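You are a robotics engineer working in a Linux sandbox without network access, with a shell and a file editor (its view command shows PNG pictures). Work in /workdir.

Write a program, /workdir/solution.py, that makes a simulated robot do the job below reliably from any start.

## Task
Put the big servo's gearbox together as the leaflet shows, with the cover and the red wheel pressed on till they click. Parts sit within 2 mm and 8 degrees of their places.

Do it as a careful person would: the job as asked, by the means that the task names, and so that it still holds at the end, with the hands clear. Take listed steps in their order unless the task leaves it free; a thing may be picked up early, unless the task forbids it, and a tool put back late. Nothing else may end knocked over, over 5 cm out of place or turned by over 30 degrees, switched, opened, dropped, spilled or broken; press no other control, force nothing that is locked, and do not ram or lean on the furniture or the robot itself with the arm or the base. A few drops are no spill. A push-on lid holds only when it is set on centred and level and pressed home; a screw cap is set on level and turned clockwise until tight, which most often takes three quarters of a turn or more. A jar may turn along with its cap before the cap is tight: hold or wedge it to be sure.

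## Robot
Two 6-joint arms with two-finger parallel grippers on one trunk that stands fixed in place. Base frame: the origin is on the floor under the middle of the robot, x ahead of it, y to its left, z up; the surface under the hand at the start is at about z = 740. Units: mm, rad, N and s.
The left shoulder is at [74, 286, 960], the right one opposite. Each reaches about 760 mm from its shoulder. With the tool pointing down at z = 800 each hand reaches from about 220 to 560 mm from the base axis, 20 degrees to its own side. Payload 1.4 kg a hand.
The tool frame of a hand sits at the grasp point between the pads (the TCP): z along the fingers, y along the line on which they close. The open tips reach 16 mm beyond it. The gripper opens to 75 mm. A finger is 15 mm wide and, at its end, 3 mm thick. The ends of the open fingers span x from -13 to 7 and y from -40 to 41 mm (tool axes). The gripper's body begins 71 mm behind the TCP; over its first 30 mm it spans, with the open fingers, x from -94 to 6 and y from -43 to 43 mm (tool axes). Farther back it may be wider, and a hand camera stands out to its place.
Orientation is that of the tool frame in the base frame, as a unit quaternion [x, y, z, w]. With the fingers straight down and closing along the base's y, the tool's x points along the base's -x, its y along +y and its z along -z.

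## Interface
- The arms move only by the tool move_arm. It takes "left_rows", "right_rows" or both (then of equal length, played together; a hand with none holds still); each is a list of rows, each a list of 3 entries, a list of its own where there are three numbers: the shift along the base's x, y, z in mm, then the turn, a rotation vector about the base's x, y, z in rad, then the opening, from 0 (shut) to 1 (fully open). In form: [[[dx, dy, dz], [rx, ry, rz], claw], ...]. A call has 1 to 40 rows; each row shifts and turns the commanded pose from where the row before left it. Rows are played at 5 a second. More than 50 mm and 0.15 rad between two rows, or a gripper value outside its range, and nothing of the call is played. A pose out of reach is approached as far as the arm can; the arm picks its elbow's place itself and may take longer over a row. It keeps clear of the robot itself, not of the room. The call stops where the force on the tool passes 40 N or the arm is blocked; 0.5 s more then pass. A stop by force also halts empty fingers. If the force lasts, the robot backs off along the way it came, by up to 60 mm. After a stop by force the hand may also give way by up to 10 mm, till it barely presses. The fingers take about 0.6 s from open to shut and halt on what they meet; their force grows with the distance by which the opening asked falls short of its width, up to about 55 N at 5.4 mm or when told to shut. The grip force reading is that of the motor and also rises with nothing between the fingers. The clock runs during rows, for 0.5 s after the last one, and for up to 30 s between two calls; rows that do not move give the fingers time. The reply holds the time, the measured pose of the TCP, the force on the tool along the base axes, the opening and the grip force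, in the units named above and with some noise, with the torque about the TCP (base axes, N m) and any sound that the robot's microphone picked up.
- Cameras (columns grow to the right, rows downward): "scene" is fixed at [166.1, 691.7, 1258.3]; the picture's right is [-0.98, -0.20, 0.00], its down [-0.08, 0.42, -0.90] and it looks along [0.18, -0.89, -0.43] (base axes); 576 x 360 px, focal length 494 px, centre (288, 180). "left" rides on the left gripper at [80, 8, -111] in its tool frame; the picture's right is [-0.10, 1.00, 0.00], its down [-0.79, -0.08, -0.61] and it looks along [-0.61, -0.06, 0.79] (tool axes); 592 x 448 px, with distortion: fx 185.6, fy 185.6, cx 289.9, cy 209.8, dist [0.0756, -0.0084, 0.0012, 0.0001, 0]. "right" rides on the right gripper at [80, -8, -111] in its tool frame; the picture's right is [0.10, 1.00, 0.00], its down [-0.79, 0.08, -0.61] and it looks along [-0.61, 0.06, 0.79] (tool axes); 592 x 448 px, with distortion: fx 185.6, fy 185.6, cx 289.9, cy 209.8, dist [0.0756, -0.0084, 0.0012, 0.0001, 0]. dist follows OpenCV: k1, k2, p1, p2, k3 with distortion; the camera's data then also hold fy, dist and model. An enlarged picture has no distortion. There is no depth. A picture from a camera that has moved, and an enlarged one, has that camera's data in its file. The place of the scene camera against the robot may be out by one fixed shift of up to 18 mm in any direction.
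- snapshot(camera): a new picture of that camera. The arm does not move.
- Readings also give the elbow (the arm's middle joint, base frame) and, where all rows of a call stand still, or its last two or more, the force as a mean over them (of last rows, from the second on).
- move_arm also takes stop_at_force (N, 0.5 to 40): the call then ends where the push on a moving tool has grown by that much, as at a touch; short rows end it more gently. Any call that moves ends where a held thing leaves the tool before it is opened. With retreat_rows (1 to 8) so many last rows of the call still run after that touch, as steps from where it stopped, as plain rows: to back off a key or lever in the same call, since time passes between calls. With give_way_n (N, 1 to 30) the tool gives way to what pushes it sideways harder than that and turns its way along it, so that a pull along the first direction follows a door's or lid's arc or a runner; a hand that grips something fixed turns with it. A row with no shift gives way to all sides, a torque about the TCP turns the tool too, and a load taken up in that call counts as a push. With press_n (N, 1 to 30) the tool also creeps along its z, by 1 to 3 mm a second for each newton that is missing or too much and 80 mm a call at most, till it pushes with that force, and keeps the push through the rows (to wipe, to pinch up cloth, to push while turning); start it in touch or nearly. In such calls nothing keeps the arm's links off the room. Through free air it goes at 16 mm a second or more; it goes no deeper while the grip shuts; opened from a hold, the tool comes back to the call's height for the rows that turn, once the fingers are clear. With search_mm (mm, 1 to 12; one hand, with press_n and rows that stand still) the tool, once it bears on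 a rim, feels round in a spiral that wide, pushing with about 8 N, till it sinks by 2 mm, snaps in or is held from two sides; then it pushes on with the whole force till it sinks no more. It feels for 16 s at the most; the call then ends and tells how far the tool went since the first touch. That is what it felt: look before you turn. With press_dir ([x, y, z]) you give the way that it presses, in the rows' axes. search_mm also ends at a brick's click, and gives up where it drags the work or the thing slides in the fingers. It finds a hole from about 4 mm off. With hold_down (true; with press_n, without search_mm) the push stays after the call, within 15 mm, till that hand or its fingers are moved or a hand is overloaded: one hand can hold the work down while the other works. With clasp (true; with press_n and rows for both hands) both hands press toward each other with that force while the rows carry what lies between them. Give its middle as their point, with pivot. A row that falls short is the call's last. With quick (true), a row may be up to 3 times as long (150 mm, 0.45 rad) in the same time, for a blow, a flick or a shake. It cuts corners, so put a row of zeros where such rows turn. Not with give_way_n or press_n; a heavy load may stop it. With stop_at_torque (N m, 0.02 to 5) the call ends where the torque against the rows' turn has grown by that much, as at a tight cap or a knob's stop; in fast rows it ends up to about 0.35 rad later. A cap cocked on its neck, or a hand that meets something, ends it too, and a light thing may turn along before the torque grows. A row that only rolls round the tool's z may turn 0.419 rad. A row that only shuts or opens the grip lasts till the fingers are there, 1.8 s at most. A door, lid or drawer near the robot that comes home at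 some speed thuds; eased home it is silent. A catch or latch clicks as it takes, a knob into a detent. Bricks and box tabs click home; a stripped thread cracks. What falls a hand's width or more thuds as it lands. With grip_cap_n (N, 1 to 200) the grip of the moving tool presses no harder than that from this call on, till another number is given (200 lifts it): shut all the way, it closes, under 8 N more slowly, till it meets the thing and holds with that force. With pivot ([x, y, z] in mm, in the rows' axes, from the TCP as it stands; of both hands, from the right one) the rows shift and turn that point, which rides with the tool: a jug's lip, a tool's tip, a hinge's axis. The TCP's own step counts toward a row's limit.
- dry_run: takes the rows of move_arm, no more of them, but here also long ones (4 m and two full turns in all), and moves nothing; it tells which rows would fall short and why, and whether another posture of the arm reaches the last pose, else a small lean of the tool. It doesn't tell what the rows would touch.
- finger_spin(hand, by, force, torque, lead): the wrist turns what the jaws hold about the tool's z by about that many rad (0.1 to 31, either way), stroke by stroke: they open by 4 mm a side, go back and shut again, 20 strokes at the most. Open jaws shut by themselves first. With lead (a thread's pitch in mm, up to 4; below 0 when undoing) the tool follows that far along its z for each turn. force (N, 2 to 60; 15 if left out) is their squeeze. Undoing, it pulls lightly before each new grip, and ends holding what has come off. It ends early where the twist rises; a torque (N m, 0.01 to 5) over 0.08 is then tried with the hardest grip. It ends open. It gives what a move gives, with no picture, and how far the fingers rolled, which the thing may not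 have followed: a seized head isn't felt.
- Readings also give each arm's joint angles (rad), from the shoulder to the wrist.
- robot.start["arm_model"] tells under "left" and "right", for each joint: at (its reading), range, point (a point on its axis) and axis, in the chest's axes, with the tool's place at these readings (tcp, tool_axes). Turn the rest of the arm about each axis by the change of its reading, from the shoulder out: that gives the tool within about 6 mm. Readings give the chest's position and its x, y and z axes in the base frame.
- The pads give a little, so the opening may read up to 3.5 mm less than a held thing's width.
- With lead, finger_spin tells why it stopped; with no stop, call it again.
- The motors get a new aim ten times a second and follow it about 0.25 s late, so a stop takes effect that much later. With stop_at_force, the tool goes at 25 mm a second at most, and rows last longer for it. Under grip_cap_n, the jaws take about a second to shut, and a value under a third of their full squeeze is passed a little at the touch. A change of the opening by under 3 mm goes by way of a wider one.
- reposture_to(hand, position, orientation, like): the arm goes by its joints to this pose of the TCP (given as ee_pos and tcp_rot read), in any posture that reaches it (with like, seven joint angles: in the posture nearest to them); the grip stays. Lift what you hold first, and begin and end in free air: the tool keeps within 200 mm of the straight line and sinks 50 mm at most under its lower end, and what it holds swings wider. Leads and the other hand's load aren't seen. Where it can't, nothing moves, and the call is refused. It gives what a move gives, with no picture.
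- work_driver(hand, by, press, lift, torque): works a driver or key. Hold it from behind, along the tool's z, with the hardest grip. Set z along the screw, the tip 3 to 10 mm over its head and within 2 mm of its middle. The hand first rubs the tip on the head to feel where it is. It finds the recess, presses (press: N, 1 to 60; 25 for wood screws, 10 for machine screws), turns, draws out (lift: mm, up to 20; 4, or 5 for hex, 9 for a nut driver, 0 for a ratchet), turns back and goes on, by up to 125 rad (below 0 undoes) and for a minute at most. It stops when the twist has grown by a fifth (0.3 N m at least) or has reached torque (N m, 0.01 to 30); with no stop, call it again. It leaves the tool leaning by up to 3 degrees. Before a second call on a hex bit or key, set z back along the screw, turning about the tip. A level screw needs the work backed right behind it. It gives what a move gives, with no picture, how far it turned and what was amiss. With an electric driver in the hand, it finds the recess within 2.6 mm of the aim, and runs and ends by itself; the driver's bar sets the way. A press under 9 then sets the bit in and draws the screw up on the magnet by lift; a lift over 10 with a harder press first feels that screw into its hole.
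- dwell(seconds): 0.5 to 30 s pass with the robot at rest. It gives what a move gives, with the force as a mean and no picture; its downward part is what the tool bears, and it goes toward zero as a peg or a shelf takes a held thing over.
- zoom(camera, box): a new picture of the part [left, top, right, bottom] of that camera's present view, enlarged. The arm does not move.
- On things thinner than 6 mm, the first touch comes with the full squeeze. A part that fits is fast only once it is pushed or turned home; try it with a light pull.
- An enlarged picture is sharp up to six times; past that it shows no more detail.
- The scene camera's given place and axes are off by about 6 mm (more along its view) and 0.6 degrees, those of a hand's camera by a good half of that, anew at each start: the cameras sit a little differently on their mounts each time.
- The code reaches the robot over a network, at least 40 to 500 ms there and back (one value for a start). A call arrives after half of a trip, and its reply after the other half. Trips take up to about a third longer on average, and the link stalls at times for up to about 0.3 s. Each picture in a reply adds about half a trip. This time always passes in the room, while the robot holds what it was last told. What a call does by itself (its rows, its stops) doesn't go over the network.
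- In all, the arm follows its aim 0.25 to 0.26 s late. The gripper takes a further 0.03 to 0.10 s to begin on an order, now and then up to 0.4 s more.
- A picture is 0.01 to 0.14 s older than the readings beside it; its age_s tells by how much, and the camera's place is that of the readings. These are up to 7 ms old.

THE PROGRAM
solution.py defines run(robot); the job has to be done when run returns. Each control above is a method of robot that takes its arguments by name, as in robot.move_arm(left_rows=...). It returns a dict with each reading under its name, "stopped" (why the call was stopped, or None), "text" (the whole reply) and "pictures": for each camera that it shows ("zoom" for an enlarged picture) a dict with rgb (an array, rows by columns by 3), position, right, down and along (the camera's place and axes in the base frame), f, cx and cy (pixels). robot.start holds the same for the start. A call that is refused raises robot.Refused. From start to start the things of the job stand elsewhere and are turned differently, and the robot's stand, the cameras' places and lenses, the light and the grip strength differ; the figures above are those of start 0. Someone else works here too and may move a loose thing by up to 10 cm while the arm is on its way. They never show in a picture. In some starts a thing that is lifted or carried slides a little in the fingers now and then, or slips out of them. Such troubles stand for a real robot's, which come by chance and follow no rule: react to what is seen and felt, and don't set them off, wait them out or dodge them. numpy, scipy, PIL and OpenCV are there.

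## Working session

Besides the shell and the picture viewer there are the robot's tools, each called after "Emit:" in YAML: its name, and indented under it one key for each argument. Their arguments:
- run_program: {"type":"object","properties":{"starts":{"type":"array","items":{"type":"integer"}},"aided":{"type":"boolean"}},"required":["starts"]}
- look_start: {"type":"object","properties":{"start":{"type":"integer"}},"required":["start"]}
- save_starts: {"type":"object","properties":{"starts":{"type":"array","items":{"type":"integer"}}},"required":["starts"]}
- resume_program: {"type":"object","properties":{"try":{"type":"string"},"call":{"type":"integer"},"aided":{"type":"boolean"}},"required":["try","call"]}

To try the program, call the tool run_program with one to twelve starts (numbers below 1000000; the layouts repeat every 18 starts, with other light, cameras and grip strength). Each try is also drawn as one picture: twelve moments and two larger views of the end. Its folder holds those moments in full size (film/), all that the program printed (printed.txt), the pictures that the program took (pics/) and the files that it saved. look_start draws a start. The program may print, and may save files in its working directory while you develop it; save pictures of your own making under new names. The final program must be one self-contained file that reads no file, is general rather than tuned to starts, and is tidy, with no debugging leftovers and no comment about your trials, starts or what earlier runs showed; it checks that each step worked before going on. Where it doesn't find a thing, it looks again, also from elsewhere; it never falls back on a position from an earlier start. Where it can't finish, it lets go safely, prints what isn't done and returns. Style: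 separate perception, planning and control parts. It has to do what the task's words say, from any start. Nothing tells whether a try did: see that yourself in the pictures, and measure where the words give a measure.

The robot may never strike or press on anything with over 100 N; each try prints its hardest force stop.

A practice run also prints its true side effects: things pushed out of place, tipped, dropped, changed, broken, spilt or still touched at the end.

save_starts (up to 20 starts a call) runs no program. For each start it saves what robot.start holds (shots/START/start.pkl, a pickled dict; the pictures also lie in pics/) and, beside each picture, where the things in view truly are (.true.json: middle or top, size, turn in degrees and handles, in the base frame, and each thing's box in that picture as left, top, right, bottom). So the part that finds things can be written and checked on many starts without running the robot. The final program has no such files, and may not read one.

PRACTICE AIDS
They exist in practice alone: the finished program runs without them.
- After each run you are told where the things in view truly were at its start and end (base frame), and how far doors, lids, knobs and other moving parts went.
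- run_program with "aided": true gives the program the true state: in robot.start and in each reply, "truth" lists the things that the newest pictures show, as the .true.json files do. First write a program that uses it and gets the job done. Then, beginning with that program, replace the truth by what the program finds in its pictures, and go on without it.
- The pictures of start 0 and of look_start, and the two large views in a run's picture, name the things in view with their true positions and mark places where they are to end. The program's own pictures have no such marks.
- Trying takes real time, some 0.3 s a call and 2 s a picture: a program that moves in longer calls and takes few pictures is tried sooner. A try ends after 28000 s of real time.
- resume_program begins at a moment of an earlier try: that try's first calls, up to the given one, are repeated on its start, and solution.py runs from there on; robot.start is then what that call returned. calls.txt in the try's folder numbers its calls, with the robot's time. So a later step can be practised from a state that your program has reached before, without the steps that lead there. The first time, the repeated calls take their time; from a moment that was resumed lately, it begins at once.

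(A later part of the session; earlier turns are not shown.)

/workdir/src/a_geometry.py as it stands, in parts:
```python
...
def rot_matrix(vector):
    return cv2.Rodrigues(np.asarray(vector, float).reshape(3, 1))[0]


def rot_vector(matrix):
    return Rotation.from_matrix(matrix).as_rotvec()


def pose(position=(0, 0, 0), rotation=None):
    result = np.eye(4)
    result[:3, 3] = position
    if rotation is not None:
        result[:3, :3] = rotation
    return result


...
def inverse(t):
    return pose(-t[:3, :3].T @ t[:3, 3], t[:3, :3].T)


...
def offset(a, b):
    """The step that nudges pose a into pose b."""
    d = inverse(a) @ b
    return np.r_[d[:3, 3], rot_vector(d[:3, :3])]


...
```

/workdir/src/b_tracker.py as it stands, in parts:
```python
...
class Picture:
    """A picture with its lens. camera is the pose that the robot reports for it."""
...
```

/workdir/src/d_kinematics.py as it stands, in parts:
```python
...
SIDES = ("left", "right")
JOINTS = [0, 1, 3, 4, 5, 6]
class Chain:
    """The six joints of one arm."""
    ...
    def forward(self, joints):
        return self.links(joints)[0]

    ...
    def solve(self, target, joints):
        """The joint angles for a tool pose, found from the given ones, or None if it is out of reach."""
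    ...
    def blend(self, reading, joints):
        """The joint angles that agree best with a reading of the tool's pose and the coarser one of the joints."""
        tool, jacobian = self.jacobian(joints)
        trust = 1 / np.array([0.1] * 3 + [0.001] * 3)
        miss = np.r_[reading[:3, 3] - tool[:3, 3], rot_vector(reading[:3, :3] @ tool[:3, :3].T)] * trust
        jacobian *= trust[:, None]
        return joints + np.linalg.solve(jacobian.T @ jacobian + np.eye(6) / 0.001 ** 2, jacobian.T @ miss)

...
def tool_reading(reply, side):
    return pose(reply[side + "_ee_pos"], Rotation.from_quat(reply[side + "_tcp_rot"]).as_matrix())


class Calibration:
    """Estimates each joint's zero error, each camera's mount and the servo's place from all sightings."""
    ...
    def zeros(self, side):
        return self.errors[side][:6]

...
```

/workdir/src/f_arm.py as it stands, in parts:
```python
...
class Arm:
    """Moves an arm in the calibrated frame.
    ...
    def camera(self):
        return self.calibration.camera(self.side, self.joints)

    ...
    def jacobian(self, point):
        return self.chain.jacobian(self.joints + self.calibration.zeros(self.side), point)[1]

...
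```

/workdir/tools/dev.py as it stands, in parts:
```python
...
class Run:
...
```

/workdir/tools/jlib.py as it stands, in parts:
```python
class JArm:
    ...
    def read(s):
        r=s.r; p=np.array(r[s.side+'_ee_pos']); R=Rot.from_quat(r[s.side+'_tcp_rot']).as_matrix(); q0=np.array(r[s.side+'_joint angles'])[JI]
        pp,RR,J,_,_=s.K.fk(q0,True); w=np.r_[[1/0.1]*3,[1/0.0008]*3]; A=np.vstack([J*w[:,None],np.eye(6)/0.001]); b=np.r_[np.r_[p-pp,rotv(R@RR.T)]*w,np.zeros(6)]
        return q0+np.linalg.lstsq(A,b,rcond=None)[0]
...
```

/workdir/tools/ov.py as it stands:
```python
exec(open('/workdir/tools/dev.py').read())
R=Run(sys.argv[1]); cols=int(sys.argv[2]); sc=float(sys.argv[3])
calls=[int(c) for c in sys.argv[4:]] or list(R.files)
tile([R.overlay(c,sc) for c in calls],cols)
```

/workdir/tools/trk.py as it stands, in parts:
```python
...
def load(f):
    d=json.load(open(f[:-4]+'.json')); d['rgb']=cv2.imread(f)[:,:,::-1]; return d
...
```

```bash
cd /workdir && cat > tools/pulses.py <<'E'
exec(open('/workdir/tools/dev.py').read())
R=Run(sys.argv[1]); a,b=int(sys.argv[2]),int(sys.argv[3])
st=pickle.load(open(sorted(glob.glob('/workdir/shots/*/start.pkl'))[0],'rb'))
chains={s:Chain(st,s) for s in SIDES}; prev={}
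for e in R.L:
    if e['kind']!='move_arm': continue
    side=[s for s in SIDES if s+'_rows' in e['kw']][0]; c=chains[side]; r=e['reply']
    j=c.blend(tool_reading(r,side),np.array(r[side+'_joint angles'])[JOINTS])
    if side in prev and a<=e['call']<=b:
        rows=e['kw'][side+'_rows']; T,J=c.jacobian(j); d=np.linalg.solve(J,np.r_[rows[0][0],rows[0][1]]); tot=np.linalg.solve(J,np.sum([np.r_[x[0],x[1]] for x in rows],0))
        print(e['call'],len(rows),'first',(d*1e3).round().astype(int),'total',(tot*1e3).round().astype(int),'moved',((j-prev[side])*1e3).round(1),'F',np.array(r[side+'_wrist_force']))
    prev[side]=j
E
python3 tools/pulses.py 027_start37 222 250; python3 tools/pulses.py 027_start37 338 385
```

```text
222 8 first [  3  -8 -30  17   1  -1] total [   3 -201 -266  446    1   -1] moved [  -2.3 -260.9 -180.8  440.    -0.5   -4.5] F [ 0.4 -0.3 -2.3]
224 8 first [ -5  38 -27  34  21  18] total [  -87   948 -1571   662    37   130] moved [ -142.3   717.  -1009.9   279.8    10.9    55. ] F [-3.4  1.8 -0.7]
226 5 first [  4  -9  44 -49 -27 -39] total [   6   18   81 -109  -49 -160] moved [   3.5   21.    45.6  -59.3  -20.8 -119.6] F [ 0.5 -0.3  1.9]
228 5 first [  1  -7  -4 -14  30  36] total [  0   9   1 -26  43 159] moved [ -0.1  17.6   0.9 -22.8  15.6 123. ] F [-1.5  0.3  0.2]
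230 2 first [  2 -20  -8  41  11 -16] total [  2 -19  -8  19 -12 -16] moved [-0.4 -0.1 -0.6  1.2  0.2  3.7] F [-2.1  0.9 -0.2]
231 2 first [ 0  0  0  1 25  0] total [0 0 0 1 0 0] moved [ 1.7  0.6 -1.2  0.7  2.6 -0.2] F [-1.3  0.1 -1.8]
232 2 first [ 0  0  0  0 24  0] total [0 0 0 0 3 0] moved [ 0.6 -0.4 -0.2 -0.   3.1  0.2] F [-0.6  1.  -0.6]
234 2 first [ 0  0  0 23  3  0] total [0 0 0 0 3 0] moved [-1.5 -0.1  0.2 -0.1 -1.1  0.3] F [-2.9  1.8 -0.5]
235 2 first [ 0  0  0 18  0  0] total [0 0 0 1 0 0] moved [ 0.1 -0.1 -0.3 -0.1 -0.   0. ] F [-0.7  0.4 -0.6]
236 2 first [ 0  0  0 20  0  0] total [0 0 0 0 0 0] moved [ 1.   0.1 -0.1  1.9 -0.  -0.5] F [-0.8  0.6 -0.8]
238 2 first [ 0  0  0 23  0  0] total [0 0 0 2 0 0] moved [ 0.6  0.3 -0.1 -0.2 -0.1  0.3] F [-0.7  0.9 -0.9]
240 2 first [ 0  0  0 21  0  0] total [0 0 0 0 0 0] moved [-1.1  0.3 -0.6  1.5 -0.2  0.5] F [-0.9  0.7 -0.3]
242 2 first [ 0  0  0 21  0  0] total [0 0 0 2 0 0] moved [ 0.7 -0.3  0.2 -0.4  0.3 -0.7] F [ 0.7  0.1 -0.8]
244 2 first [ 0  0  0 20  0  0] total [0 0 0 0 0 0] moved [ 0.7  0.2 -0.4  0.4 -0.1  0.4] F [-0.4  1.3 -0.8]
246 2 first [ 0  0  0 20  0  0] total [0 0 0 0 0 0] moved [ 0.3  0.1 -0.2 -0.2 -0.1  0.2] F [-1.6  1.2 -0.6]
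248 2 first [ 0  0  0 20  0  0] total [0 0 0 0 0 0] moved [-0.6 -0.2 -0.1  0.1 -0.9 -0.3] F [-0.7  0.5 -0.1]
250 2 first [ 0  0  0 21  0  0] total [0 0 0 0 0 0] moved [-0.2  0.1 -0.1 -0.1  1.1 -0.1] F [-1.6  0.6 -0.6]
339 6 first [ 10 -20 -21  18  15   4] total [ 10 -20 -21  18  15   4] moved [ 2.4 -1.  -0.4  0.6  1.  -0.8] F [-0.5 -0.4 -0.4]
340 8 first [  2 -12 -35  25   1  -1] total [   2 -167 -230  376    1   -1] moved [  -0.6 -190.8 -147.   334.     1.    -2.8] F [-0.8  0.1 -2.3]
342 16 first [ -6  50 -24  26  -6 -21] total [ -228   247  -339   110   -96 -1865] moved [ -184.4   342.   -543.2   178.2   -15.7 -1798.8] F [-4.3  2.2 -0.6]
344 5 first [  7  -8  43 -43  16  20] total [   7   20   77 -101   16   16] moved [  0.9  20.6  44.2 -66.7   1.7 -10.2] F [0.1 0.1 0.4]
346 5 first [ 1 -8 12 -9  1  1] total [  1   8  21 -30   2   4] moved [ -0.2   3.7  24.  -31.5  -0.3  -0.1] F [-0.1  0.3  1.3]
348 2 first [  2 -31 -13 -20   1   1] total [  2 -31 -13  14   1   1] moved [ 1.  -0.5 -0.3 -5.  -0.3 -0.2] F [ 0.6  0.2 -1.3]
349 2 first [  0   0   0 -42   0   0] total [ 0  0  0 -5  0  0] moved [ 1.3  0.5 -0.9 -5.4  0.2  1.4] F [-1.5  0.5 -0.5]
350 2 first [  0   0   0 -34   0   0] total [ 0  0  0 -5  0  0] moved [ 0.9  0.2  0.3 -3.5  0.8 -1. ] F [-1.2  0.6 -0.7]
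351 2 first [  0   0   0 -27   0   0] total [ 0  0  0 -3  0  0] moved [-1.4 -0.2  0.3 -4.4 -0.6  0.8] F [-0.2  0.6 -0.9]
353 2 first [ 0  0  0 17  0  0] total [ 0  0  0 -4  0  0] moved [-0.7 -0.1 -0.1  0.1 -0.2 -0.3] F [ 0.5 -0.4 -1.1]
354 2 first [ 0  0  0 17  0  0] total [0 0 0 0 0 0] moved [ 0.3 -0.   0.2  0.9 -0.5  0.1] F [-0.6  1.5 -0.4]
356 2 first [ 0  0  0 22  0  0] total [0 0 0 1 0 0] moved [-0.2  0.3 -1.1  0.7  0.  -0.2] F [-1.8  0.6 -0.2]
358 2 first [ 0  0  0 23  0  0] total [0 0 0 1 0 0] moved [ 0.2  0.1 -0.1 -0.1 -0.   0.1] F [-0.8  0.8  0.1]
359 2 first [ 0  0  0 17  0  0] total [0 0 0 0 0 0] moved [ 0.5  0.4 -0.8 -0.   0.6  0.4] F [-1.4  0.7 -0.4]
360 2 first [ 0  0  0 20  0  0] total [0 0 0 0 0 0] moved [-0.4 -0.2  0.   0.2  0.1 -0.2] F [-0.7  1.3 -0.8]
361 2 first [ 0  0  0 23  0  0] total [0 0 0 0 0 0] moved [ 0.8  0.  -0.1 -0.1 -0.2  0.4] F [-1.1 -0.1 -0.6]
362 2 first [ 0  0  0 26  0  0] total [0 0 0 0 0 0] moved [-0.7  0.   0.  -0.   0.2 -0.4] F [-1.6  0.7 -1. ]
363 2 first [ 0  0  0 29  0  0] total [0 0 0 0 0 0] moved [ 0.5  0.1 -0.4  1.3 -0.7  0.1] F [-2.2  1.5 -0.3]
365 2 first [ 0  0  0 23  0  0] total [0 0 0 1 0 0] moved [ 0.3 -0.3 -0.  -0.5 -0.1  1.2] F [-0.8  1.7 -0.9]
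366 2 first [ 0  0  0 16  0  0] total [ 0  0  0 -1  0  0] moved [-1.  -0.   0.   0.   0.1 -1.5] F [-0.7  0.1 -0.1]
367 2 first [ 0  0  0 20  0  0] total [0 0 0 0 0 0] moved [0. 0. 0. 0. 0. 0.] F [-1.9  1.4 -0.4]
368 2 first [ 0  0  0 23  0  0] total [0 0 0 0 0 0] moved [ 0.2  0.1 -0.1 -0.1 -0.   0.1] F [-0.6  0.9 -0.1]
369 2 first [ 0  0  0 26  0  0] total [0 0 0 0 0 0] moved [ 0.1 -0.1 -0.3  4.5  1.3 -0. ] F [-0.5 -0.6  0.1]
370 2 first [  0   0   0 -15   0   0] total [0 0 0 4 0 0] moved [-0.  -0.2  0.  -1.1 -1.2  0. ] F [-0.8  0.4  1.1]
372 2 first [ 0 26 -1  0  0  0] total [ 0 51  0 -1  0  0] moved [ 1.8 24.2 -0.2  0.5  1.3  1. ] F [-1.   1.1 -0.8]
374 2 first [0 3 0 0 0 0] total [0 5 0 0 0 0] moved [-2.5  3.6  0.3 -0.2 -0.7 -1.5] F [ 0.3 -0.6  0.9]
376 2 first [  0 -77   2 -19   0   0] total [  0 -28  -1   0   0   0] moved [-1.1 -0.9  0.   0.8 -1.  -0.5] F [-0.5 -0.6 -0.6]
377 2 first [  0 -62   4 -29   0   0] total [ 0 -1  0  1  0  0] moved [ 0.7 -2.8 -0.1 -7.8  0.9  0.4] F [ 1.5 -1.5  0. ]
378 2 first [  0 -62   5 -10   0   0] total [ 0 -3  0 -8  0  0] moved [ 0.  -1.6 -0.6 -0.1  0.2 -0.1] F [-0.6 -0.5  0.2]
379 2 first [  0 -62   5  -2   0   0] total [ 0 -2  0  0  0  0] moved [-0.5  0.  -0.1 -0.  -0.2 -0.2] F [-0.7 -0.1  0.3]
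380 2 first [  0 -64   6  -2   0   0] total [0 0 0 0 0 0] moved [ 0.  -0.2 -0.   0.1  0.   0. ] F [-0.8  0.1  0.2]
381 2 first [  0 -67   6  -2   0   0] total [0 0 0 0 0 0] moved [ 2.5 -0.1 -0.2 -0.   0.1  2.2] F [-0.2 -0.3 -0.5]
383 2 first [  0 -48   4  25   0   0] total [0 0 0 0 0 0] moved [-1.2 -0.2  0.5  1.  -0.1 -1.5] F [ 0.7  0.8 -0.8]
384 2 first [  0 -62   6  17   0   0] total [0 0 0 1 0 0] moved [ 0.8 -0.9  0.3 -0.   0.2 -0.1] F [-0.6  1.3 -0.6]
385 2 first [  0 -64   6  19   0   0] total [ 0 -1  0  0  0  0] moved [ 1.1 -1.1 -0.4  0.7 -0.   0.6] F [-0.7  0.5  0.3]
```

```bash
cd /workdir && grep -E "cover" runs/027_start36/printed.txt | grep -E "rel" | awk '{$1=$1};1' | sed 's/held.*w / /' | grep -E "ease|wigg" ; echo; grep -E "cover" runs/027_start37/printed.txt | grep -E "rel" | awk '{$1=$1};1' | sed 's/held.*w / /' | grep -E "ease|wigg"; python3 - <<'E'
import pickle
L=pickle.load(open('/workdir/runs/027_start37/log.pkl','rb'))
z=[e for e in L if e['kind']=='zoom'][3]
print(z['reply'])
print([e for e in L if e['kind']=='move_arm'][5]['reply'])
E
ls runs/027_start37/pics | head -8; cat runs/027_start37/pics/$(ls runs/027_start37/pics | grep json | sed -n 8p)
```

```text
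#183 cover ease rel [ 0.03 -0.31 60.49] tilt [ 0.4 -0.1] yaw 0.5 F -0  37.3 0.92 0.95
#185 cover ease rel [ 0.07 -0.3 60.36] tilt [ 0.4 -0.1] yaw 0.5 F 0  37.3 0.92 0.96
#187 cover ease rel [ 0.18 -0.23 60.19] tilt [ 0.4 -0.1] yaw 0.5 F 0  37.3 0.91 0.95
#200 cover ease rel [-0.3 -0.16 62.62] tilt [ 0.5 -0. ] yaw -0.2 F 1  37.3 0.94 0.95
#230 cover ease rel [ 0.42 0.08 59.41] tilt [0.8 0.2] yaw -0.3 F -0  37.3 0.94 0.97
#232 cover ease rel [ 0.65 0.25 59.21] tilt [0.8 0.3] yaw -0.3 F 0  37.3 0.93 0.94
#248 cover ease rel [-0.4 -0.64 63.41] tilt [ 0.6 -0.1] yaw -0.3 F 2  37.3 0.94 0.95
#257 cover ease rel [ 0.28 -0.17 61.41] tilt [0.7 0.1] yaw -0.2 F -1  37.3 0.94 0.97
#291 cover ease rel [ 0.6 -0.46 62.14] tilt [0.7 0.2] yaw 0.0 F 1  37.3 0.92 0.96
#293 cover ease rel [ 1.53 0.37 58.88] tilt [1. 0.5] yaw 0.0 F 0  37.3 0.94 0.97
#302 cover ease rel [ 0.59 -0.72 60.47] tilt [0.7 0.2] yaw 0.0 F -0  37.3 0.94 0.98
#304 cover ease rel [ 0.65 -0.68 60.25] tilt [0.8 0.2] yaw 0.0 F -0  37.3 0.91 0.97
#398 cover ease rel [ 1.41 2.46 57.8 ] tilt [1.1 0.9] yaw -0.2 F -0  37.3 0.91 0.97
#407 cover ease rel [ 0.33 1.48 58.64] tilt [0.8 0.7] yaw -0.2 F -0  37.3 0.94 0.97
#476 cover ease rel [ 0.51 -0.44 59.74] tilt [ 1. -0.1] yaw -0.2 F 0  37.3 0.94 0.97
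#499 cover ease rel [ 0.28 -0.88 59.9 ] tilt [ 0.9 -0.2] yaw -0.2 F -1  37.3 0.91 0.96
#501 cover ease rel [ 0.29 -0.8 59.77] tilt [ 0.9 -0.2] yaw -0.2 F 0  37.3 0.91 0.96
#503 cover ease rel [ 0.37 -0.73 59.57] tilt [ 0.9 -0.1] yaw -0.2 F 1  37.3 0.92 0.96
#574 cover ease rel [ 0.41 -0.33 57.33] tilt [0.6 0.2] yaw -0.2 F 0  37.2 0.91 0.95
#576 cover ease rel [ 0.39 -0.39 57.08] tilt [0.5 0.2] yaw -0.3 F 1  37.2 0.91 0.96
#578 cover ease rel [ 0.53 -0.25 56.7 ] tilt [0.5 0.2] yaw -0.2 F 1  37.2 0.90 0.96
#580 cover ease rel [-0.42 -1. 53.51] tilt [0.4 0.2] yaw -0.3 F 2  37.2 0.73 0.98
#582 cover ease rel [ 0.26 -0.94 51.89] tilt [0.6 0.2] yaw -0.2 F 2  37.2 0.88 0.99
#584 cover ease rel [ 0.33 -0.94 51.68] tilt [0.7 0.2] yaw -0.2 F 2  37.2 0.88 0.98
#586 cover wiggle rel [ 1.68 -0.32 47.8 ] tilt [1.1 0.5] yaw -0.1 F 3  37.2 0.92 0.96

#373 cover ease rel [ 0.51 0.18 57.69] tilt [0.1 0.3] yaw -0.3 F -1  37.2 0.81 0.97
#375 cover ease rel [ 0.5 0.27 57.28] tilt [0.1 0.3] yaw -0.3 F 1  37.2 0.81 0.97
#470 cover ease rel [ 2.08 0.78 56.87] tilt [0.9 0.7] yaw -0.6 F -0  37.2 0.81 0.95
#472 cover ease rel [ 2.29 1.02 55.34] tilt [0.9 0.8] yaw -0.7 F 2  37.2 0.92 0.97
#474 cover ease rel [ 2.11 0.85 55.09] tilt [0.9 0.8] yaw -0.7 F 2  37.2 0.86 0.95
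#476 cover wiggle rel [ 2.81 -1.64 54.77] tilt [1.3 0.5] yaw -0.6 F 3  37.2 1.00 0.90
#478 cover ease rel [ 2.69 -1.66 54.75] tilt [1.2 0.4] yaw -0.5 F 4  37.2 0.98 0.94
#480 cover wiggle rel [ 0.69 -1.91 52.74] tilt [0.7 0.4] yaw -0.6 F 4  37.2 0.79 0.92
#482 cover ease rel [ 0.95 -1.59 52.34] tilt [0.8 0.4] yaw -0.5 F 4  37.2 0.78 0.93
#484 cover wiggle rel [ 0.5 -0.29 48.08] tilt [0.9 1. ] yaw -0.3 F 2  37.2 0.93 0.94
{'stopped': None, 'text': '6.13 times; it has an f, cx and cy of its own', '6.13 times; it has an f, cx and cy of its own': ''}
{'stopped': None, 'text': "time: 24.7\nleft_ee_pos: [432.9, 72.6, 845.3]\nleft_tcp_rot: [0.686, 0.728, -0.009, -0.015]\nleft_wrist_force: [3.2, -2.4, 0.1]\nleft_ft_torque: [0.03, 0.04, 0.04]\nleft_grip_width: 74.9\nleft_grasp_force: 0.0\nleft_joint angles: [0.621, 0.874, 0.0, 1.114, 1.183, 1.557, -0.89]\nleft_elbow: [243.0, 170.1, 1130.1]\nright_ee_pos: [259.3, -400.2, 976.4]\nright_tcp_rot: [0.227, 0.974, -0.001, -0.007]\nright_wrist_force: [-1.2, 0.9, -0.4]\nright_ft_torque: [-0.06, 0.02, -0.02]\nright_grip_width: 74.9\nright_grasp_force: 0.0\nright_joint angles: [-0.463, -0.007, 0.0, 1.85, 1.312, 1.576, -0.005]\nright_elbow: [73.0, -308.4, 1223.7]\nleft joints allow a turn about the tool's z of: [1.047, -3.142]\nchest position: [-0.0, 0.0, 960.0]\nchest axes: [[1.0, 0.0, 0.0], [0.0, 1.0, 0.0], [0.0, 0.0, 1.0]]", 'time': 24.7, 'left_ee_pos': [432.9, 72.6, 845.3], 'left_tcp_rot': [0.686, 0.728, -0.009, -0.015], 'left_wrist_force': [3.2, -2.4, 0.1], 'left_ft_torque': [0.03, 0.04, 0.04], 'left_grip_width': 74.9, 'left_grasp_force': 0.0, 'left_joint angles': [0.621, 0.874, 0.0, 1.114, 1.183, 1.557, -0.89], 'left_elbow': [243.0, 170.1, 1130.1], 'right_ee_pos': [259.3, -400.2, 976.4], 'right_tcp_rot': [0.227, 0.974, -0.001, -0.007],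 'right_wrist_force': [-1.2, 0.9, -0.4], 'right_ft_torque': [-0.06, 0.02, -0.02], 'right_grip_width': 74.9, 'right_grasp_force': 0.0, 'right_joint angles': [-0.463, -0.007, 0.0, 1.85, 1.312, 1.576, -0.005], 'right_elbow': [73.0, -308.4, 1223.7], "left joints allow a turn about the tool's z of": [1.047, -3.142], 'chest position': [-0.0, 0.0, 960.0], 'chest axes': [[1.0, 0.0, 0.0], [0.0, 1.0, 0.0], [0.0, 0.0, 1.0]]}
000_left.json
000_left.png
000_right.json
000_right.png
000_scene.json
000_scene.png
003_zoom.json
003_zoom.png
{"position": [376.5, 119.3, 985.0], "right": [0.5993, 0.8004, -0.0055], "down": [0.6408, -0.4757, 0.6024], "along": [0.4796, -0.3647, -0.7981], "f": 622.5, "cx": 297.8, "cy": 229.5, "age_s": 0.049}
```

```bash
cd /workdir && cat > tools/pulses2.py <<'E'
exec(open('/workdir/tools/dev.py').read())
st=pickle.load(open(sorted(glob.glob('/workdir/shots/*/start.pkl'))[0],'rb'))
chains={s:Chain(st,s) for s in SIDES}
for d in sys.argv[1:]:
  R=Run(d); prev={}; D=[]
  for e in R.L:
    if e['kind']!='move_arm': continue
    side=[s for s in SIDES if s+'_rows' in e['kw']][0]; c=chains[side]; r=e['reply']
    j=c.blend(tool_reading(r,side),np.array(r[side+'_joint angles'])[JOINTS]); rows=e['kw'][side+'_rows']
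    if side in prev and len(rows)==2:
        T,J=c.jacobian(j); a,b=[np.linalg.solve(J,np.r_[x[0],x[1]]) for x in rows]
        if a@b<0 or np.abs(a-b).max()>0.004: D.append((side,-b*1e3,(j-prev[side])*1e3))
    prev[side]=j
  for side in SIDES:
    for k in (1,3,4,5):
        for sg in (1,-1):
            h=np.array([(x[1][k]*sg,x[2][k]*sg) for x in D if x[0]==side and x[1][k]*sg>12])
            if len(h)<4: continue
            print(d,side,k,sg,' | '.join(f"{lo}: {h[m,1].mean():.1f}±{h[m,1].std():.1f} n{m.sum()}" for lo in range(12,70,4) for m in [(h[:,0]>=lo)&(h[:,0]<lo+4)] if m.any()))
E
python3 tools/pulses2.py 027_start36 027_start37
```

```text
027_start36 left 1 -1 44: 0.4±0.5 n9 | 48: -1.9±2.2 n5 | 56: 0.1±0.2 n3 | 60: 0.7±0.8 n23 | 64: 1.2±1.3 n23 | 68: 1.7±1.4 n15
027_start36 left 3 1 16: 4.3±2.1 n4 | 20: 6.2±2.5 n3 | 24: 4.5±3.0 n3 | 32: 12.4±0.0 n1
027_start36 left 3 -1 16: -0.3±0.8 n13 | 20: 0.0±1.1 n15 | 24: 1.2±2.9 n18 | 28: -0.8±3.2 n32 | 32: -0.2±2.3 n32 | 36: 1.2±2.8 n49 | 40: 0.0±2.4 n48 | 44: 0.6±2.9 n25 | 48: 1.3±2.4 n26
027_start36 left 4 1 16: -0.2±0.7 n4 | 20: -0.2±0.7 n8 | 24: 0.6±1.0 n15 | 28: 1.4±1.0 n18 | 32: 2.9±1.1 n4
027_start36 right 1 -1 48: -0.6±0.7 n3 | 52: 0.4±0.3 n5 | 56: 0.5±0.5 n8 | 60: 1.2±0.7 n2
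027_start36 right 3 1 12: 2.9±0.0 n1 | 16: 1.7±1.7 n11 | 20: 2.5±2.1 n5 | 24: 5.3±0.0 n1
027_start36 right 3 -1 16: 0.9±0.6 n9 | 20: 1.6±1.1 n10 | 24: 2.8±1.5 n4
027_start36 right 4 1 16: 1.6±0.0 n1 | 20: 1.5±1.7 n3 | 24: 2.5±0.0 n1
027_start36 right 4 -1 16: 0.2±0.6 n3 | 20: -0.2±0.1 n2 | 24: 0.1±0.0 n1 | 28: 0.8±0.7 n2
027_start37 left 1 -1 48: 0.1±0.6 n4 | 52: 0.1±0.2 n2 | 56: 1.0±0.9 n6 | 60: 1.8±1.2 n10 | 64: 2.3±2.2 n2
027_start37 left 3 1 12: -0.0±0.9 n2 | 16: 0.4±0.6 n36 | 20: 0.6±1.1 n43 | 24: 1.4±1.7 n5 | 28: 1.3±0.0 n1
027_start37 left 3 -1 16: 0.5±1.0 n15 | 20: 0.6±1.3 n20 | 24: 1.4±1.3 n15 | 28: 1.9±2.5 n11 | 32: 3.0±2.8 n14 | 36: 3.4±2.0 n8 | 40: 3.9±1.8 n3
027_start37 left 4 1 16: 0.2±0.6 n20 | 20: 1.1±0.9 n17 | 24: 1.5±0.6 n5 | 28: 4.1±0.0 n1
027_start37 left 4 -1 16: -0.1±0.7 n3 | 20: 1.0±0.8 n9 | 24: 1.2±0.9 n9 | 28: 3.8±2.1 n2 | 32: 4.5±0.0 n1
027_start37 right 3 1 16: 2.8±2.0 n6 | 20: 2.6±1.3 n5
027_start37 right 3 -1 16: 0.5±1.7 n11 | 20: 0.3±1.5 n11 | 24: 0.5±1.1 n9 | 28: 1.3±3.1 n7 | 32: 1.8±2.0 n2 | 36: 6.8±1.9 n2
027_start37 right 4 -1 16: 0.0±0.4 n7 | 20: -0.1±0.4 n23 | 24: -0.1±0.4 n29 | 28: 0.2±0.6 n30 | 32: 0.4±0.8 n22 | 36: 1.2±1.8 n9
```

```bash
cd /workdir && cat > tools/aimdrift.py <<'E'
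exec(open('/workdir/tools/dev.py').read())
st=pickle.load(open(sorted(glob.glob('/workdir/shots/*/start.pkl'))[0],'rb'))
import os
R=Run(sys.argv[1]); n=sys.argv[1].split('start')[1]
print(os.listdir('/workdir/shots'))
p=f'/workdir/shots/{n}/start.pkl'
st=pickle.load(open(p,'rb'))
chains={s:Chain(st,s) for s in SIDES}; aim={s:chains[s].home.copy() for s in SIDES}; T={s:chains[s].forward(aim[s]) for s in SIDES}
out={s:[] for s in SIDES}
for e in R.L:
    if e['kind']!='move_arm': continue
    side=[s for s in SIDES if s+'_rows' in e['kw']][0]; c=chains[side]; r=e['reply']
    j=c.blend(tool_reading(r,side),np.array(r[side+'_joint angles'])[JOINTS]); rows=e['kw'][side+'_rows']
    for x in rows: T[side]=pose(T[side][:3,3]+x[0],rot_matrix(x[1])@T[side][:3,:3])
    a=c.solve(T[side],j); J=c.jacobian(j)[1]
    if a is None: continue
    tau=J.T@np.r_[r[side+'_wrist_force'],1000*np.array(r[side+'_ft_torque'])]
    out[side].append(np.r_[e['call'],(a-j)*1e3,-tau/Arm.STIFFNESS*1e3])
pickle.dump(out,open('/tmp/drift.pkl','wb'))
for s in SIDES:
    o=np.array(out[s]); print(s)
    for k in range(0,len(o),20): print(int(o[k,0]),'aim-q',o[k:k+20,1:7].mean(0).round(),'resid',(o[k:k+20,1:7]-o[k:k+20,7:]).mean(0).round(),'sd',(o[k:k+20,1:7]-o[k:k+20,7:]).std(0).round())
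E
ls shots
```

```text
0
1
10
11
12
13
14
15
16
17
2
3
4
5
6
7
8
9
```

Emit:
save_starts:
  starts: [36,37]

```text
shots/36: start.pkl, pics/000_scene.true.json, pics/000_right.true.json, pics/000_left.true.json
shots/37: start.pkl, pics/000_scene.true.json, pics/000_right.true.json, pics/000_left.true.json
```

```bash
cd /workdir && sed -i '/listdir/d' tools/aimdrift.py && python3 tools/aimdrift.py 027_start36; python3 tools/aimdrift.py 027_start37
```

```text
left
1 aim-q [-2.  8. -1. -4. -0. -3.] resid [-1.  8. -0. -5. -2. -2.] sd [ 5. 27. 11. 72. 12. 15.]
176 aim-q [ 0.  7. -1. -3. -2.  0.] resid [ 1.  9.  1.  2. -3.  2.] sd [ 2. 14.  7. 32.  6.  6.]
204 aim-q [ 1.  1.  4. -3. -0.  1.] resid [0. 4. 7. 8. 0. 2.] sd [ 2.  4.  4. 22.  7.  3.]
227 aim-q [ 1.  6.  6. -3. -0.  1.] resid [ 1.  7.  6. -8.  0.  0.] sd [ 3. 10.  4. 22.  7.  4.]
253 aim-q [ 1. -2.  5. -4. -1.  1.] resid [1. 2. 8. 4. 0. 2.] sd [ 3. 15.  6. 50.  9.  5.]
279 aim-q [ 0.  4.  5. -3. -0.  1.] resid [ 1.  6.  7.  4. -3.  2.] sd [ 3. 15.  6. 29.  8.  5.]
307 aim-q [ 1. -3.  5. -4. -1. -0.] resid [ 3.  2. 11. 21. -6.  4.] sd [ 2. 11.  4. 43.  6.  5.]
331 aim-q [ 1. -1.  9. -3.  0. -0.] resid [ 1.  3. 11. -0.  1. -1.] sd [ 3.  4.  6. 31.  9.  5.]
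354 aim-q [ 1. -4.  9. -6. -0.  0.] resid [ 1. -0. 14. 15. -1.  2.] sd [ 3. 12.  6. 42.  9.  5.]
379 aim-q [ 1.  1.  8. -3.  0. -0.] resid [ 1.  5. 11.  8. -1.  1.] sd [ 3.  7.  4. 20. 10.  4.]
403 aim-q [ 1.  3. 13. -3. -0. -0.] resid [-0.  4. 15.  5.  3.  0.] sd [ 3.  7.  5. 33.  8.  5.]
427 aim-q [ 1. -1. 15. -4. -0. -0.] resid [ 1.  1. 17.  7. -2.  2.] sd [ 2.  7.  5. 19.  7.  3.]
452 aim-q [ 1. -0.  6. -4. -1. -0.] resid [ 1.  3. 10. 12. -2.  0.] sd [ 3. 12.  4. 41.  9.  4.]
477 aim-q [-0.  4.  7. -3. -0. -1.] resid [ 0.  6.  8. -6. -1. -1.] sd [ 3.  9.  4. 23.  9.  3.]
502 aim-q [ -1.   6.   9. -17.  -2.  -1.] resid [-0.  7. 13.  4. -3. -0.] sd [ 3. 24.  9. 34. 12.  7.]
531 aim-q [ -0.  -1.  12. -15.   0.  -1.] resid [ 0.  4. 20. 29. -3.  5.] sd [ 3.  3.  4. 17.  9.  3.]
555 aim-q [ -1.   6.  15. -17.   0.  -1.] resid [-1.  7. 18.  2.  1.  1.] sd [ 3. 10.  5. 24.  8.  4.]
583 aim-q [ -1.  18.  19. -17.  -4.   0.] resid [-1. -1. 12. -2.  3. -3.] sd [ 4. 18.  7. 25.  6.  7.]
right
2 aim-q [ 1. -7.  0. -0.  0. -3.] resid [  2.  -8.  -2. -12.  -3.  -1.] sd [ 5. 23. 11. 55.  9. 15.]
53 aim-q [-0.  1. -4.  2.  0. -0.] resid [-0.  0. -5. -4. -0.  0.] sd [ 3. 11.  8. 34.  9.  5.]
79 aim-q [-0.  1. -3. -1.  1.  1.] resid [-0.  3.  0. 19.  1.  2.] sd [ 2. 17.  8. 33.  8.  5.]
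110 aim-q [-1. -0. -6.  4. -1. -1.] resid [-1.  1. -3. 21. -2. -2.] sd [ 3. 16.  8. 33. 12.  4.]
142 aim-q [-1.  5. -7.  4.  1. -2.] resid [ 0.  5. -6. 14. -4. -1.] sd [ 4. 20. 13. 35.  6.  7.]
617 aim-q [-1.  7. -6.  4.  1.  1.] resid [-0.  4. -7. 18. -0.  2.] sd [ 4.  9.  6. 28. 10.  5.]
644 aim-q [ -0. -21. -21.  19.   2.  -3.] resid [ -0. -19. -23. -15.  -3.  -2.] sd [ 3.  7.  1. 41.  7.  6.]
left
1 aim-q [ 1. -2.  0. -2.  1. -3.] resid [ 0. -2.  2.  8.  2. -3.] sd [ 4. 23.  8. 66. 15. 16.]
50 aim-q [ 0.  5. -6.  1. -1. -1.] resid [ 0.  6. -4.  8. -1. -1.] sd [ 3. 18. 11. 37. 11.  5.]
82 aim-q [-1.  5. -5.  6.  1. -2.] resid [-0.  6. -2. 21. -2. -1.] sd [ 3. 16.  6. 43.  9.  6.]
112 aim-q [ 0. -1. -8.  5. -1.  0.] resid [ 0.  0. -8. -3. -2.  1.] sd [ 3. 17.  9. 45.  8.  6.]
142 aim-q [ 1. -0. -8.  5.  1.  4.] resid [ 1.  1. -6.  8. -0.  3.] sd [ 3.  6.  6. 28. 10.  3.]
167 aim-q [ 0.  1. -9.  6.  1. -1.] resid [-1.  3. -7. 13.  3. -2.] sd [ 3. 18.  9. 41.  8.  6.]
197 aim-q [ -1.   8. -10.   1.  -1.   0.] resid [-1.  7. -9. 15. -3.  1.] sd [ 3. 17. 11. 37. 11.  7.]
228 aim-q [-1. -1. -7.  3.  2. -1.] resid [-1.  5.  0. 34.  3. -2.] sd [ 3.  8.  4. 21.  8.  5.]
264 aim-q [ 1. -0. -3.  2.  0. -1.] resid [ 2.  3.  0. 19. -4. -1.] sd [ 3.  5.  6. 30.  8.  3.]
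295 aim-q [-3.  6. -4.  0. -1. -2.] resid [-2.  7. -1. 22. -4. -0.] sd [ 4. 18. 10. 35. 12.  8.]
348 aim-q [-3.  1. -5.  2.  0. -2.] resid [-3.  5.  1. 27. -1.  2.] sd [ 3.  7.  3. 19.  8.  4.]
374 aim-q [-2.  2. -3.  1.  0. -2.] resid [-2.  4. -1.  9. -2. -0.] sd [ 4.  5.  4. 17.  8.  3.]
399 aim-q [-1. -1. -5.  4.  1. -2.] resid [-1.  3. -1. 21.  0. -0.] sd [ 3. 11.  7. 24.  8.  4.]
429 aim-q [-0. -1. -2.  1. -0. -2.] resid [-1.  1.  2. 18.  0. -0.] sd [ 3.  2.  3. 13. 10.  3.]
457 aim-q [-2. 21.  0. -6. -6. -5.] resid [-4.  8. -3. 20.  4. -1.] sd [ 2. 14.  8. 36. 10.  8.]
489 aim-q [ -5. -25. -26.  25.  -1.   3.] resid [ -4. -19. -22.  15.  -9.   2.] sd [ 3.  5.  4. 10.  5. 10.]
right
2 aim-q [ 2.  6. -4. -7.  1. -3.] resid [ 2.  4. -4.  1.  1. -6.] sd [ 4. 29. 10. 78. 15. 16.]
330 aim-q [ 1.  3. -4.  0.  3. -3.] resid [ 0.  4. -3.  6.  2. -3.] sd [ 3. 18. 10. 50. 12.  6.]
518 aim-q [ 0.  2. -4.  1.  6. -5.] resid [ 1.  5.  0. 28.  1. -5.] sd [ 3.  5.  5. 44.  9.  3.]
541 aim-q [ 0.  2.  1.  1.  6. -4.] resid [ 1.  0. -0. -9.  3. -3.] sd [ 3.  3.  3. 25.  7.  3.]
565 aim-q [ 1.  2.  1.  1.  6. -4.] resid [ 1.  2.  3. 11.  4. -5.] sd [ 4.  5.  4. 31.  9.  4.]
588 aim-q [ 1.  1. -1. -0.  6. -4.] resid [ 2.  2.  0. 10.  4. -4.] sd [ 4.  7.  6. 48.  9.  5.]
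613 aim-q [ 3.  3.  5. -0.  6. -5.] resid [ 3.  6. 10. 25.  3. -3.] sd [ 5.  6.  6. 41. 12.  3.]
636 aim-q [ 3.  4. -3.  0.  5. -4.] resid [ 3.  5. -3. -1.  3. -3.] sd [ 3. 12.  8. 60.  7.  4.]
663 aim-q [ 2. 17.  2. 12.  1. -6.] resid [ 1.  0. -4. 30.  3. -5.] sd [ 2. 12. 14. 52. 10.  3.]
```

```bash
cd /workdir && sed -n 1,12p runs/027_start36/printed.txt | cut -c1-200; python3 - <<'E'
import pickle
L=pickle.load(open('/workdir/runs/027_start36/log.pkl','rb'))
for e in L:
    if 30<=e['call']<=44:
        if e['kind']=='move_arm': r=e['reply']; print(e['call'],len(e['kw']['right_rows']) if 'right_rows' in e['kw'] else 'L',r['time'],r['right_ee_pos'],r['right_grip_width'],r['right_grasp_force'],r['stopped'],r.get('heard'))
        elif e['kind']=='match': print(e['call'],e['model'],round(e['share'],2),e['count'])
E
python3 tools/ov.py 027_start36 3 0.9 35 37 40 42
```

```text
#16 calibrated right [-15.   5.   8.   3.  13. -13.   2.   5.   3.   3.   5.   3.] [387. -33. 739.] 90 n 7
#27 calibrated left [ 35.   1.   5. -44.  64. -43.  -2.   3.   4.   9.   7.   4.] [388. -33. 739.] 89 n 12
#27 PLAN nylon gear at [ 365. -248.] yaw 2: right cost 0.0 pitch 0.0 yaw 10->40 
#31  at [ 363.6 -249.7  736.4] in tool [-2.5 -2.  71.7] 0.50 1.00
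#33  at [ 363.2 -250.1  736.3] in tool [-2.9  1.1 33.3] 0.49 1.00
#35  at [ 363.  -249.2  736.4] in tool [-2.4  0.7 20.4] 1.00
#37  at [ 363.  -249.5  737.4] in tool [-4.4  0.9 20.6] 1.00
the nylon gear is not seen in the hand
#43 PLAN nylon gear at [ 387. -247.] yaw 0: right cost 0.0 pitch 0.0 yaw 9->40 
#45  at [ 388.1 -247.7  736. ] in tool [-3.  -1.1 73.7] 0.66 1.00
#47  at [ 387.8 -248.   736.3] in tool [-0.9 -0.4 35.1] 0.46 1.00
#49  at [ 387.6 -248.1  736.2] in tool [-2.1 -0.7 21.4] 1.00
30 14 66.9 [363.4, -240.4, 810.9] 29.4 0.0 None None
31 nylon gear 0.5 94
31 nylon gear 1.0 221
32 6 69.8 [363.3, -243.0, 772.1] 29.4 0.0 None None
33 nylon gear 0.49 94
33 nylon gear 1.0 221
34 5 72.4 [364.0, -241.7, 759.2] 29.4 0.1 None None
35 nylon gear 1.0 215
36 4 74.3 [362.6, -242.3, 760.4] 29.4 0.0 None None
37 nylon gear 1.0 214
38 6 76.5 [362.9, -242.1, 759.9] 7.8 55.1 None None
39 8 79.0 [363.0, -242.5, 860.0] 0.0 42.1 None None
40 nylon gear 0.09 171
41 3 81.0 [361.9, -243.1, 859.5] 30.1 0.1 None None
42 4 82.5 [361.7, -243.1, 868.0] 30.1 0.1 None None
43 nylon gear 1.0 94
44 9 87.1 [386.7, -238.4, 812.7] 30.1 0.0 None NoneTraceback (most recent call last):
  File "/workdir/tools/ov.py", line 4, in <module>
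    tile([R.overlay(c,sc) for c in calls],cols)
          ~~~~~~~~~^^^^^^
  File "<string>", line 59, in overlay
  File "<string>", line 53, in pic
KeyError: 42
```

View /workdir/view/a.png

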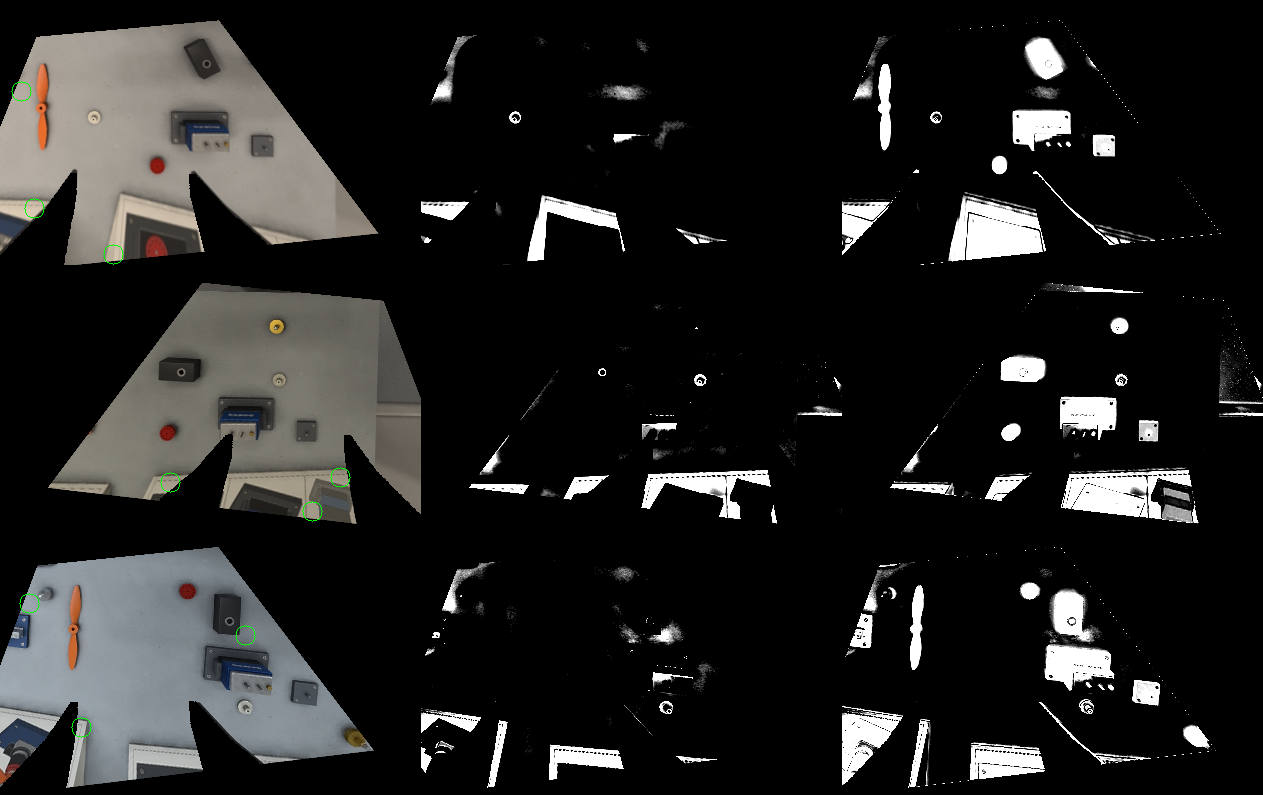

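```bash
cd /workdir && cat > tools/jdiff.py <<'E'
exec(open('/workdir/tools/dev.py').read())
for d in sys.argv[1:]:
  R=Run(d); n=d.split('start')[1]; st=pickle.load(open(f'/workdir/shots/{n}/start.pkl','rb'))
  C=Calibration(st); out={s:[] for s in SIDES}; last=None
  for e in R.L:
    if e['kind']=='move_arm':
        side=[s for s in SIDES if s+'_rows' in e['kw']][0]; c=C.chains[side]; r=e['reply']
        last=(side,c.blend(tool_reading(r,side),np.array(r[side+'_joint angles'])[JOINTS]),len(e['kw'][side+'_rows']))
    elif e['kind']=='zoom' and last and e['kw']['camera']==last[0]:
        dd=json.load(open(R.files[e['call']][:-4]+'.json')); dd['rgb']=np.zeros((2,2,3)); side=last[0]
        j=C.chains[side].solve(Picture(dd).camera@inverse(C.given_mounts[side]),last[1])
        out[side].append(np.r_[(j-last[1])*1e3,offset(C.chains[side].forward(last[1]),C.chains[side].forward(j))[:3],last[2]]); last=None
  for s in SIDES:
    o=np.array(out[s])
    for name,m in (('short',o[:,-1]<=2),('long',o[:,-1]>2)): print(d,s,name,m.sum(),'mean',o[m,:-1].mean(0).round(1),'sd',o[m,:-1].std(0).round(1))
E
python3 tools/jdiff.py 027_start36 027_start37
```

```text
027_start36 left short 70 mean [ 2.4 -7.3 12.7 -4.3  0.6  2.9  0.6 -2.  -0.1] sd [0.3 1.4 1.  1.7 0.4 0.5 0.3 0.3 0.5]
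027_start36 left long 34 mean [ 0.9 -5.3  8.1 -3.3  0.2  0.5 -0.  -1.1 -0.3] sd [2.1 3.5 6.3 4.4 0.5 3.1 0.7 1.  0.3]
027_start36 right short 25 mean [ 0.4 -1.5  2.6 -1.4  1.   1.2  0.2  0.1 -0. ] sd [0.4 0.9 0.9 0.6 0.5 0.5 0.2 0.1 0.3]
027_start36 right long 39 mean [ 0.4 -1.6  2.7 -2.1  1.   0.6  0.1  0.  -0. ] sd [1.  1.  1.8 3.1 1.4 2.1 0.7 0.2 0.3]
027_start37 left short 95 mean [-1.  -4.6  7.3 -3.2 -0.4 -2.3  0.9 -0.  -0.3] sd [1.  1.4 2.1 0.8 0.5 1.  0.5 0.4 0.3]
027_start37 left long 55 mean [-0.7 -4.   5.4 -2.2 -0.3 -1.8  0.7  0.  -0.4] sd [0.8 1.7 3.3 3.8 0.8 2.7 0.9 0.4 0.3]
027_start37 right short 24 mean [ 1.4 -0.  -0.2  0.4  1.9  0.6  0.1  0.4 -0.1] sd [0.3 0.6 0.9 0.5 0.4 0.6 0.2 0.1 0.2]
027_start37 right long 20 mean [ 1.6 -0.5  2.  -0.6  1.7  1.1  0.3  0.3  0.2] sd [0.5 2.8 4.2 6.6 1.1 3.7 1.3 0.5 0.6]
```

```bash
cd /workdir && cat > tools/jdiff.py <<'E'
exec(open('/workdir/tools/dev.py').read())
for d in sys.argv[1:]:
  R=Run(d); n=d.split('start')[1]; st=pickle.load(open(f'/workdir/shots/{n}/start.pkl','rb'))
  C=Calibration(st); out={s:[] for s in SIDES}; last=None
  for e in R.L:
    if e['kind']=='move_arm':
        side=[s for s in SIDES if s+'_rows' in e['kw']][0]; c=C.chains[side]; r=e['reply']
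        last=(side,tool_reading(r,side),len(e['kw'][side+'_rows']))
    elif e['kind']=='zoom' and last and e['kw']['camera']==last[0]:
        dd=json.load(open(R.files[e['call']][:-4]+'.json')); dd['rgb']=np.zeros((2,2,3)); side=last[0]
        out[side].append((last[1],Picture(dd).camera@inverse(C.given_mounts[side]),last[2])); last=None
  for s in SIDES:
    o=out[s]; n=np.array([x[2] for x in o])
    A=np.vstack([np.c_[np.eye(3),x[0][:3,:3]] for x in o])
    for name,b in (('pos',np.concatenate([(x[1]@C.given_mounts[s])[:3,3]-(x[0]@C.given_mounts[s])[:3,3] for x in o])),('rot',1e3*np.concatenate([rot_vector(x[1][:3,:3]@x[0][:3,:3].T) for x in o]))):
        p=np.linalg.solve(A.T@A+1e-2*np.eye(6),A.T@b); r=(b-A@p).reshape(-1,3)
        print(d,s,name,'base',p[:3].round(1),'tool',p[3:].round(1),'res short',r[n<=2].std(0).round(2),'long',r[n>2].std(0).round(2),np.abs(r).max().round(1))
E
python3 tools/jdiff.py 027_start36 027_start37
```

```text
027_start36 left pos base [-0.7  1.2  0.6] tool [-0.7 -1.3  0.5] res short [0.22 0.22 0.52] long [0.35 0.37 0.32] 2.0
027_start36 left rot base [-0.4 -0.9 -9.1] tool [-0.   0.7 -9.3] res short [1.61 1.46 0.85] long [2.7  2.17 3.02] 9.6
027_start36 right pos base [-0.  -0.3 -0.9] tool [ 0.1  0.4 -0.9] res short [0.18 0.14 0.27] long [0.38 0.34 0.44] 1.0
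027_start36 right rot base [ -1.2  -1.  -13.4] tool [ -0.6  -0.6 -12.8] res short [1.   0.87 0.93] long [1.45 2.53 2.17] 7.4
027_start37 left pos base [0.5 0.9 0.1] tool [ 0.6 -0.7 -0.1] res short [0.15 0.2  0.29] long [0.45 0.36 0.48] 1.5
027_start37 left rot base [0.4 0.2 3.4] tool [ 0.6 -1.1  4.6] res short [0.7  1.03 0.93] long [2.19 3.05 2.4 ] 10.1
027_start37 right pos base [-0.4  0.3  0.7] tool [0.2 0.1 0.7] res short [0.19 0.14 0.18] long [0.57 0.54 0.55] 2.0
027_start37 right rot base [-1.8  0.6  8.4] tool [ 3.  -1.9  7.7] res short [0.84 0.64 0.79] long [4.02 4.86 3.7 ] 17.7
```

```bash
cd /workdir && cat > tools/jdiff.py <<'E'
exec(open('/workdir/tools/dev.py').read())
for d in sys.argv[1:]:
  R=Run(d); n=d.split('start')[1]; st=pickle.load(open(f'/workdir/shots/{n}/start.pkl','rb'))
  C=Calibration(st); last=None; prev={}
  for e in R.L:
    if e['kind']=='move_arm':
        side=[s for s in SIDES if s+'_rows' in e['kw']][0]; c=C.chains[side]; r=e['reply']
        j=c.blend(tool_reading(r,side),np.array(r[side+'_joint angles'])[JOINTS])
        last=(side,j,len(e['kw'][side+'_rows']),j-prev.get(side,j)); prev[side]=j
    elif e['kind']=='zoom' and last and e['kw']['camera']==last[0] and e['call']<75:
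        dd=json.load(open(R.files[e['call']][:-4]+'.json')); dd['rgb']=np.zeros((2,2,3)); side=last[0]
        j=C.chains[side].solve(Picture(dd).camera@inverse(C.given_mounts[side]),last[1])
        print(e['call'],side[0],last[2],((j-last[1])*1e3).round().astype(int),'moved',(last[3]*1e3).round().astype(int))
E
python3 tools/jdiff.py 027_start37
```

```text
4 r 12 [ 3  0 -1  1  5 10] moved [0 0 0 0 0 0]
6 r 12 [ 4  0 -3  1  6 11] moved [0 0 0 0 0 0]
9 l 9 [ 0 -4  4  5 -1 -6] moved [  38 1044 -929  111 -116 -487]
10 l 9 [  0  -4   3  13  -1 -10] moved [  38 1044 -929  111 -116 -487]
12 l 12 [ 0  1 -3 -1  2  4] moved [ -74  -95  274 -145    0  936]
14 l 19 [-2 -7 11 -7 -2 -9] moved [  151    -5    18   -25   -10 -1829]
16 l 12 [-1 -4  5 -7  0  4] moved [ -76 -283  470 -544    1  903]
20 r 15 [ 2 10 -9 22  1 -3] moved [ 1224  1051 -1184    -7   -28    -2]
21 r 15 [ 1 12 -9 42  1 -6] moved [ 1224  1051 -1184    -7   -28    -2]
23 r 12 [ 2 -6 12 -8  0 -5] moved [ 114   49   -5   17    0 -892]
25 r 20 [ 1 -1 11 -3  1  9] moved [-144   -9  -19  -13    0 1847]
27 r 12 [ 2 -2  5 -7  2 -7] moved [  70 -336  644 -620    7 -923]
31 l 17 [ 0 -3  4 -8  0 -1] moved [ 976  667 -132 -489  -17    6]
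33 l 6 [ 0 -3  5 -6  1 -2] moved [   3   76   38 -124   10    2]
35 l 5 [-1 -3  5 -3 -1 -1] moved [  6  27  17 -48   2   0]
38 l 8 [ 0 -3  3  3  1 -1] moved [  -3 -187 -131  322    0   -3]
40 l 6 [ 0 -3  3  8  1  5] moved [  15  372 -622  234   16  312]
42 l 5 [ 0 -1  2 -4  0 -1] moved [ -1  13  61 -58  -5   9]
44 l 5 [ 0 -2  2 -1  0 -1] moved [  1  16   0 -19   2 -13]
51 l 2 [-1 -3  4 -2  0 -2] moved [0 0 0 0 0 0]
53 l 2 [ 0  2  4 -2 -1 -2] moved [ 0 14 -1  2  0  0]
55 l 2 [ 0 -2  3 -2  1 -2] moved [  1  13   1 -11  -1   0]
57 l 2 [ 0 -3  4 -3  0 -2] moved [ 0  8  0 -4  1  0]
60 l 7 [ 0 -2  2  1  0 -2] moved [  -1  -21 -105  144    1    1]
63 l 13 [-1 -4  3 -6  0 -1] moved [ 195 -718 1342 -756   -4 -310]
65 l 6 [-1 -5  5 -4  0 -1] moved [  20   93   54 -160    0   23]
67 l 5 [-1 -5  4 -2  0 -2] moved [ -1  38  21 -63   0 -14]
70 l 8 [-1 -4  1  8 -1 -2] moved [  -1 -274 -166  429    0   -3]
72 l 8 [ 0 -4  7  5  0 -3] moved [ -144   717 -1006   288     2   -75]
74 l 5 [-1 -5  7 -5 -1  1] moved [  1  28  37 -52  -9  15]
```

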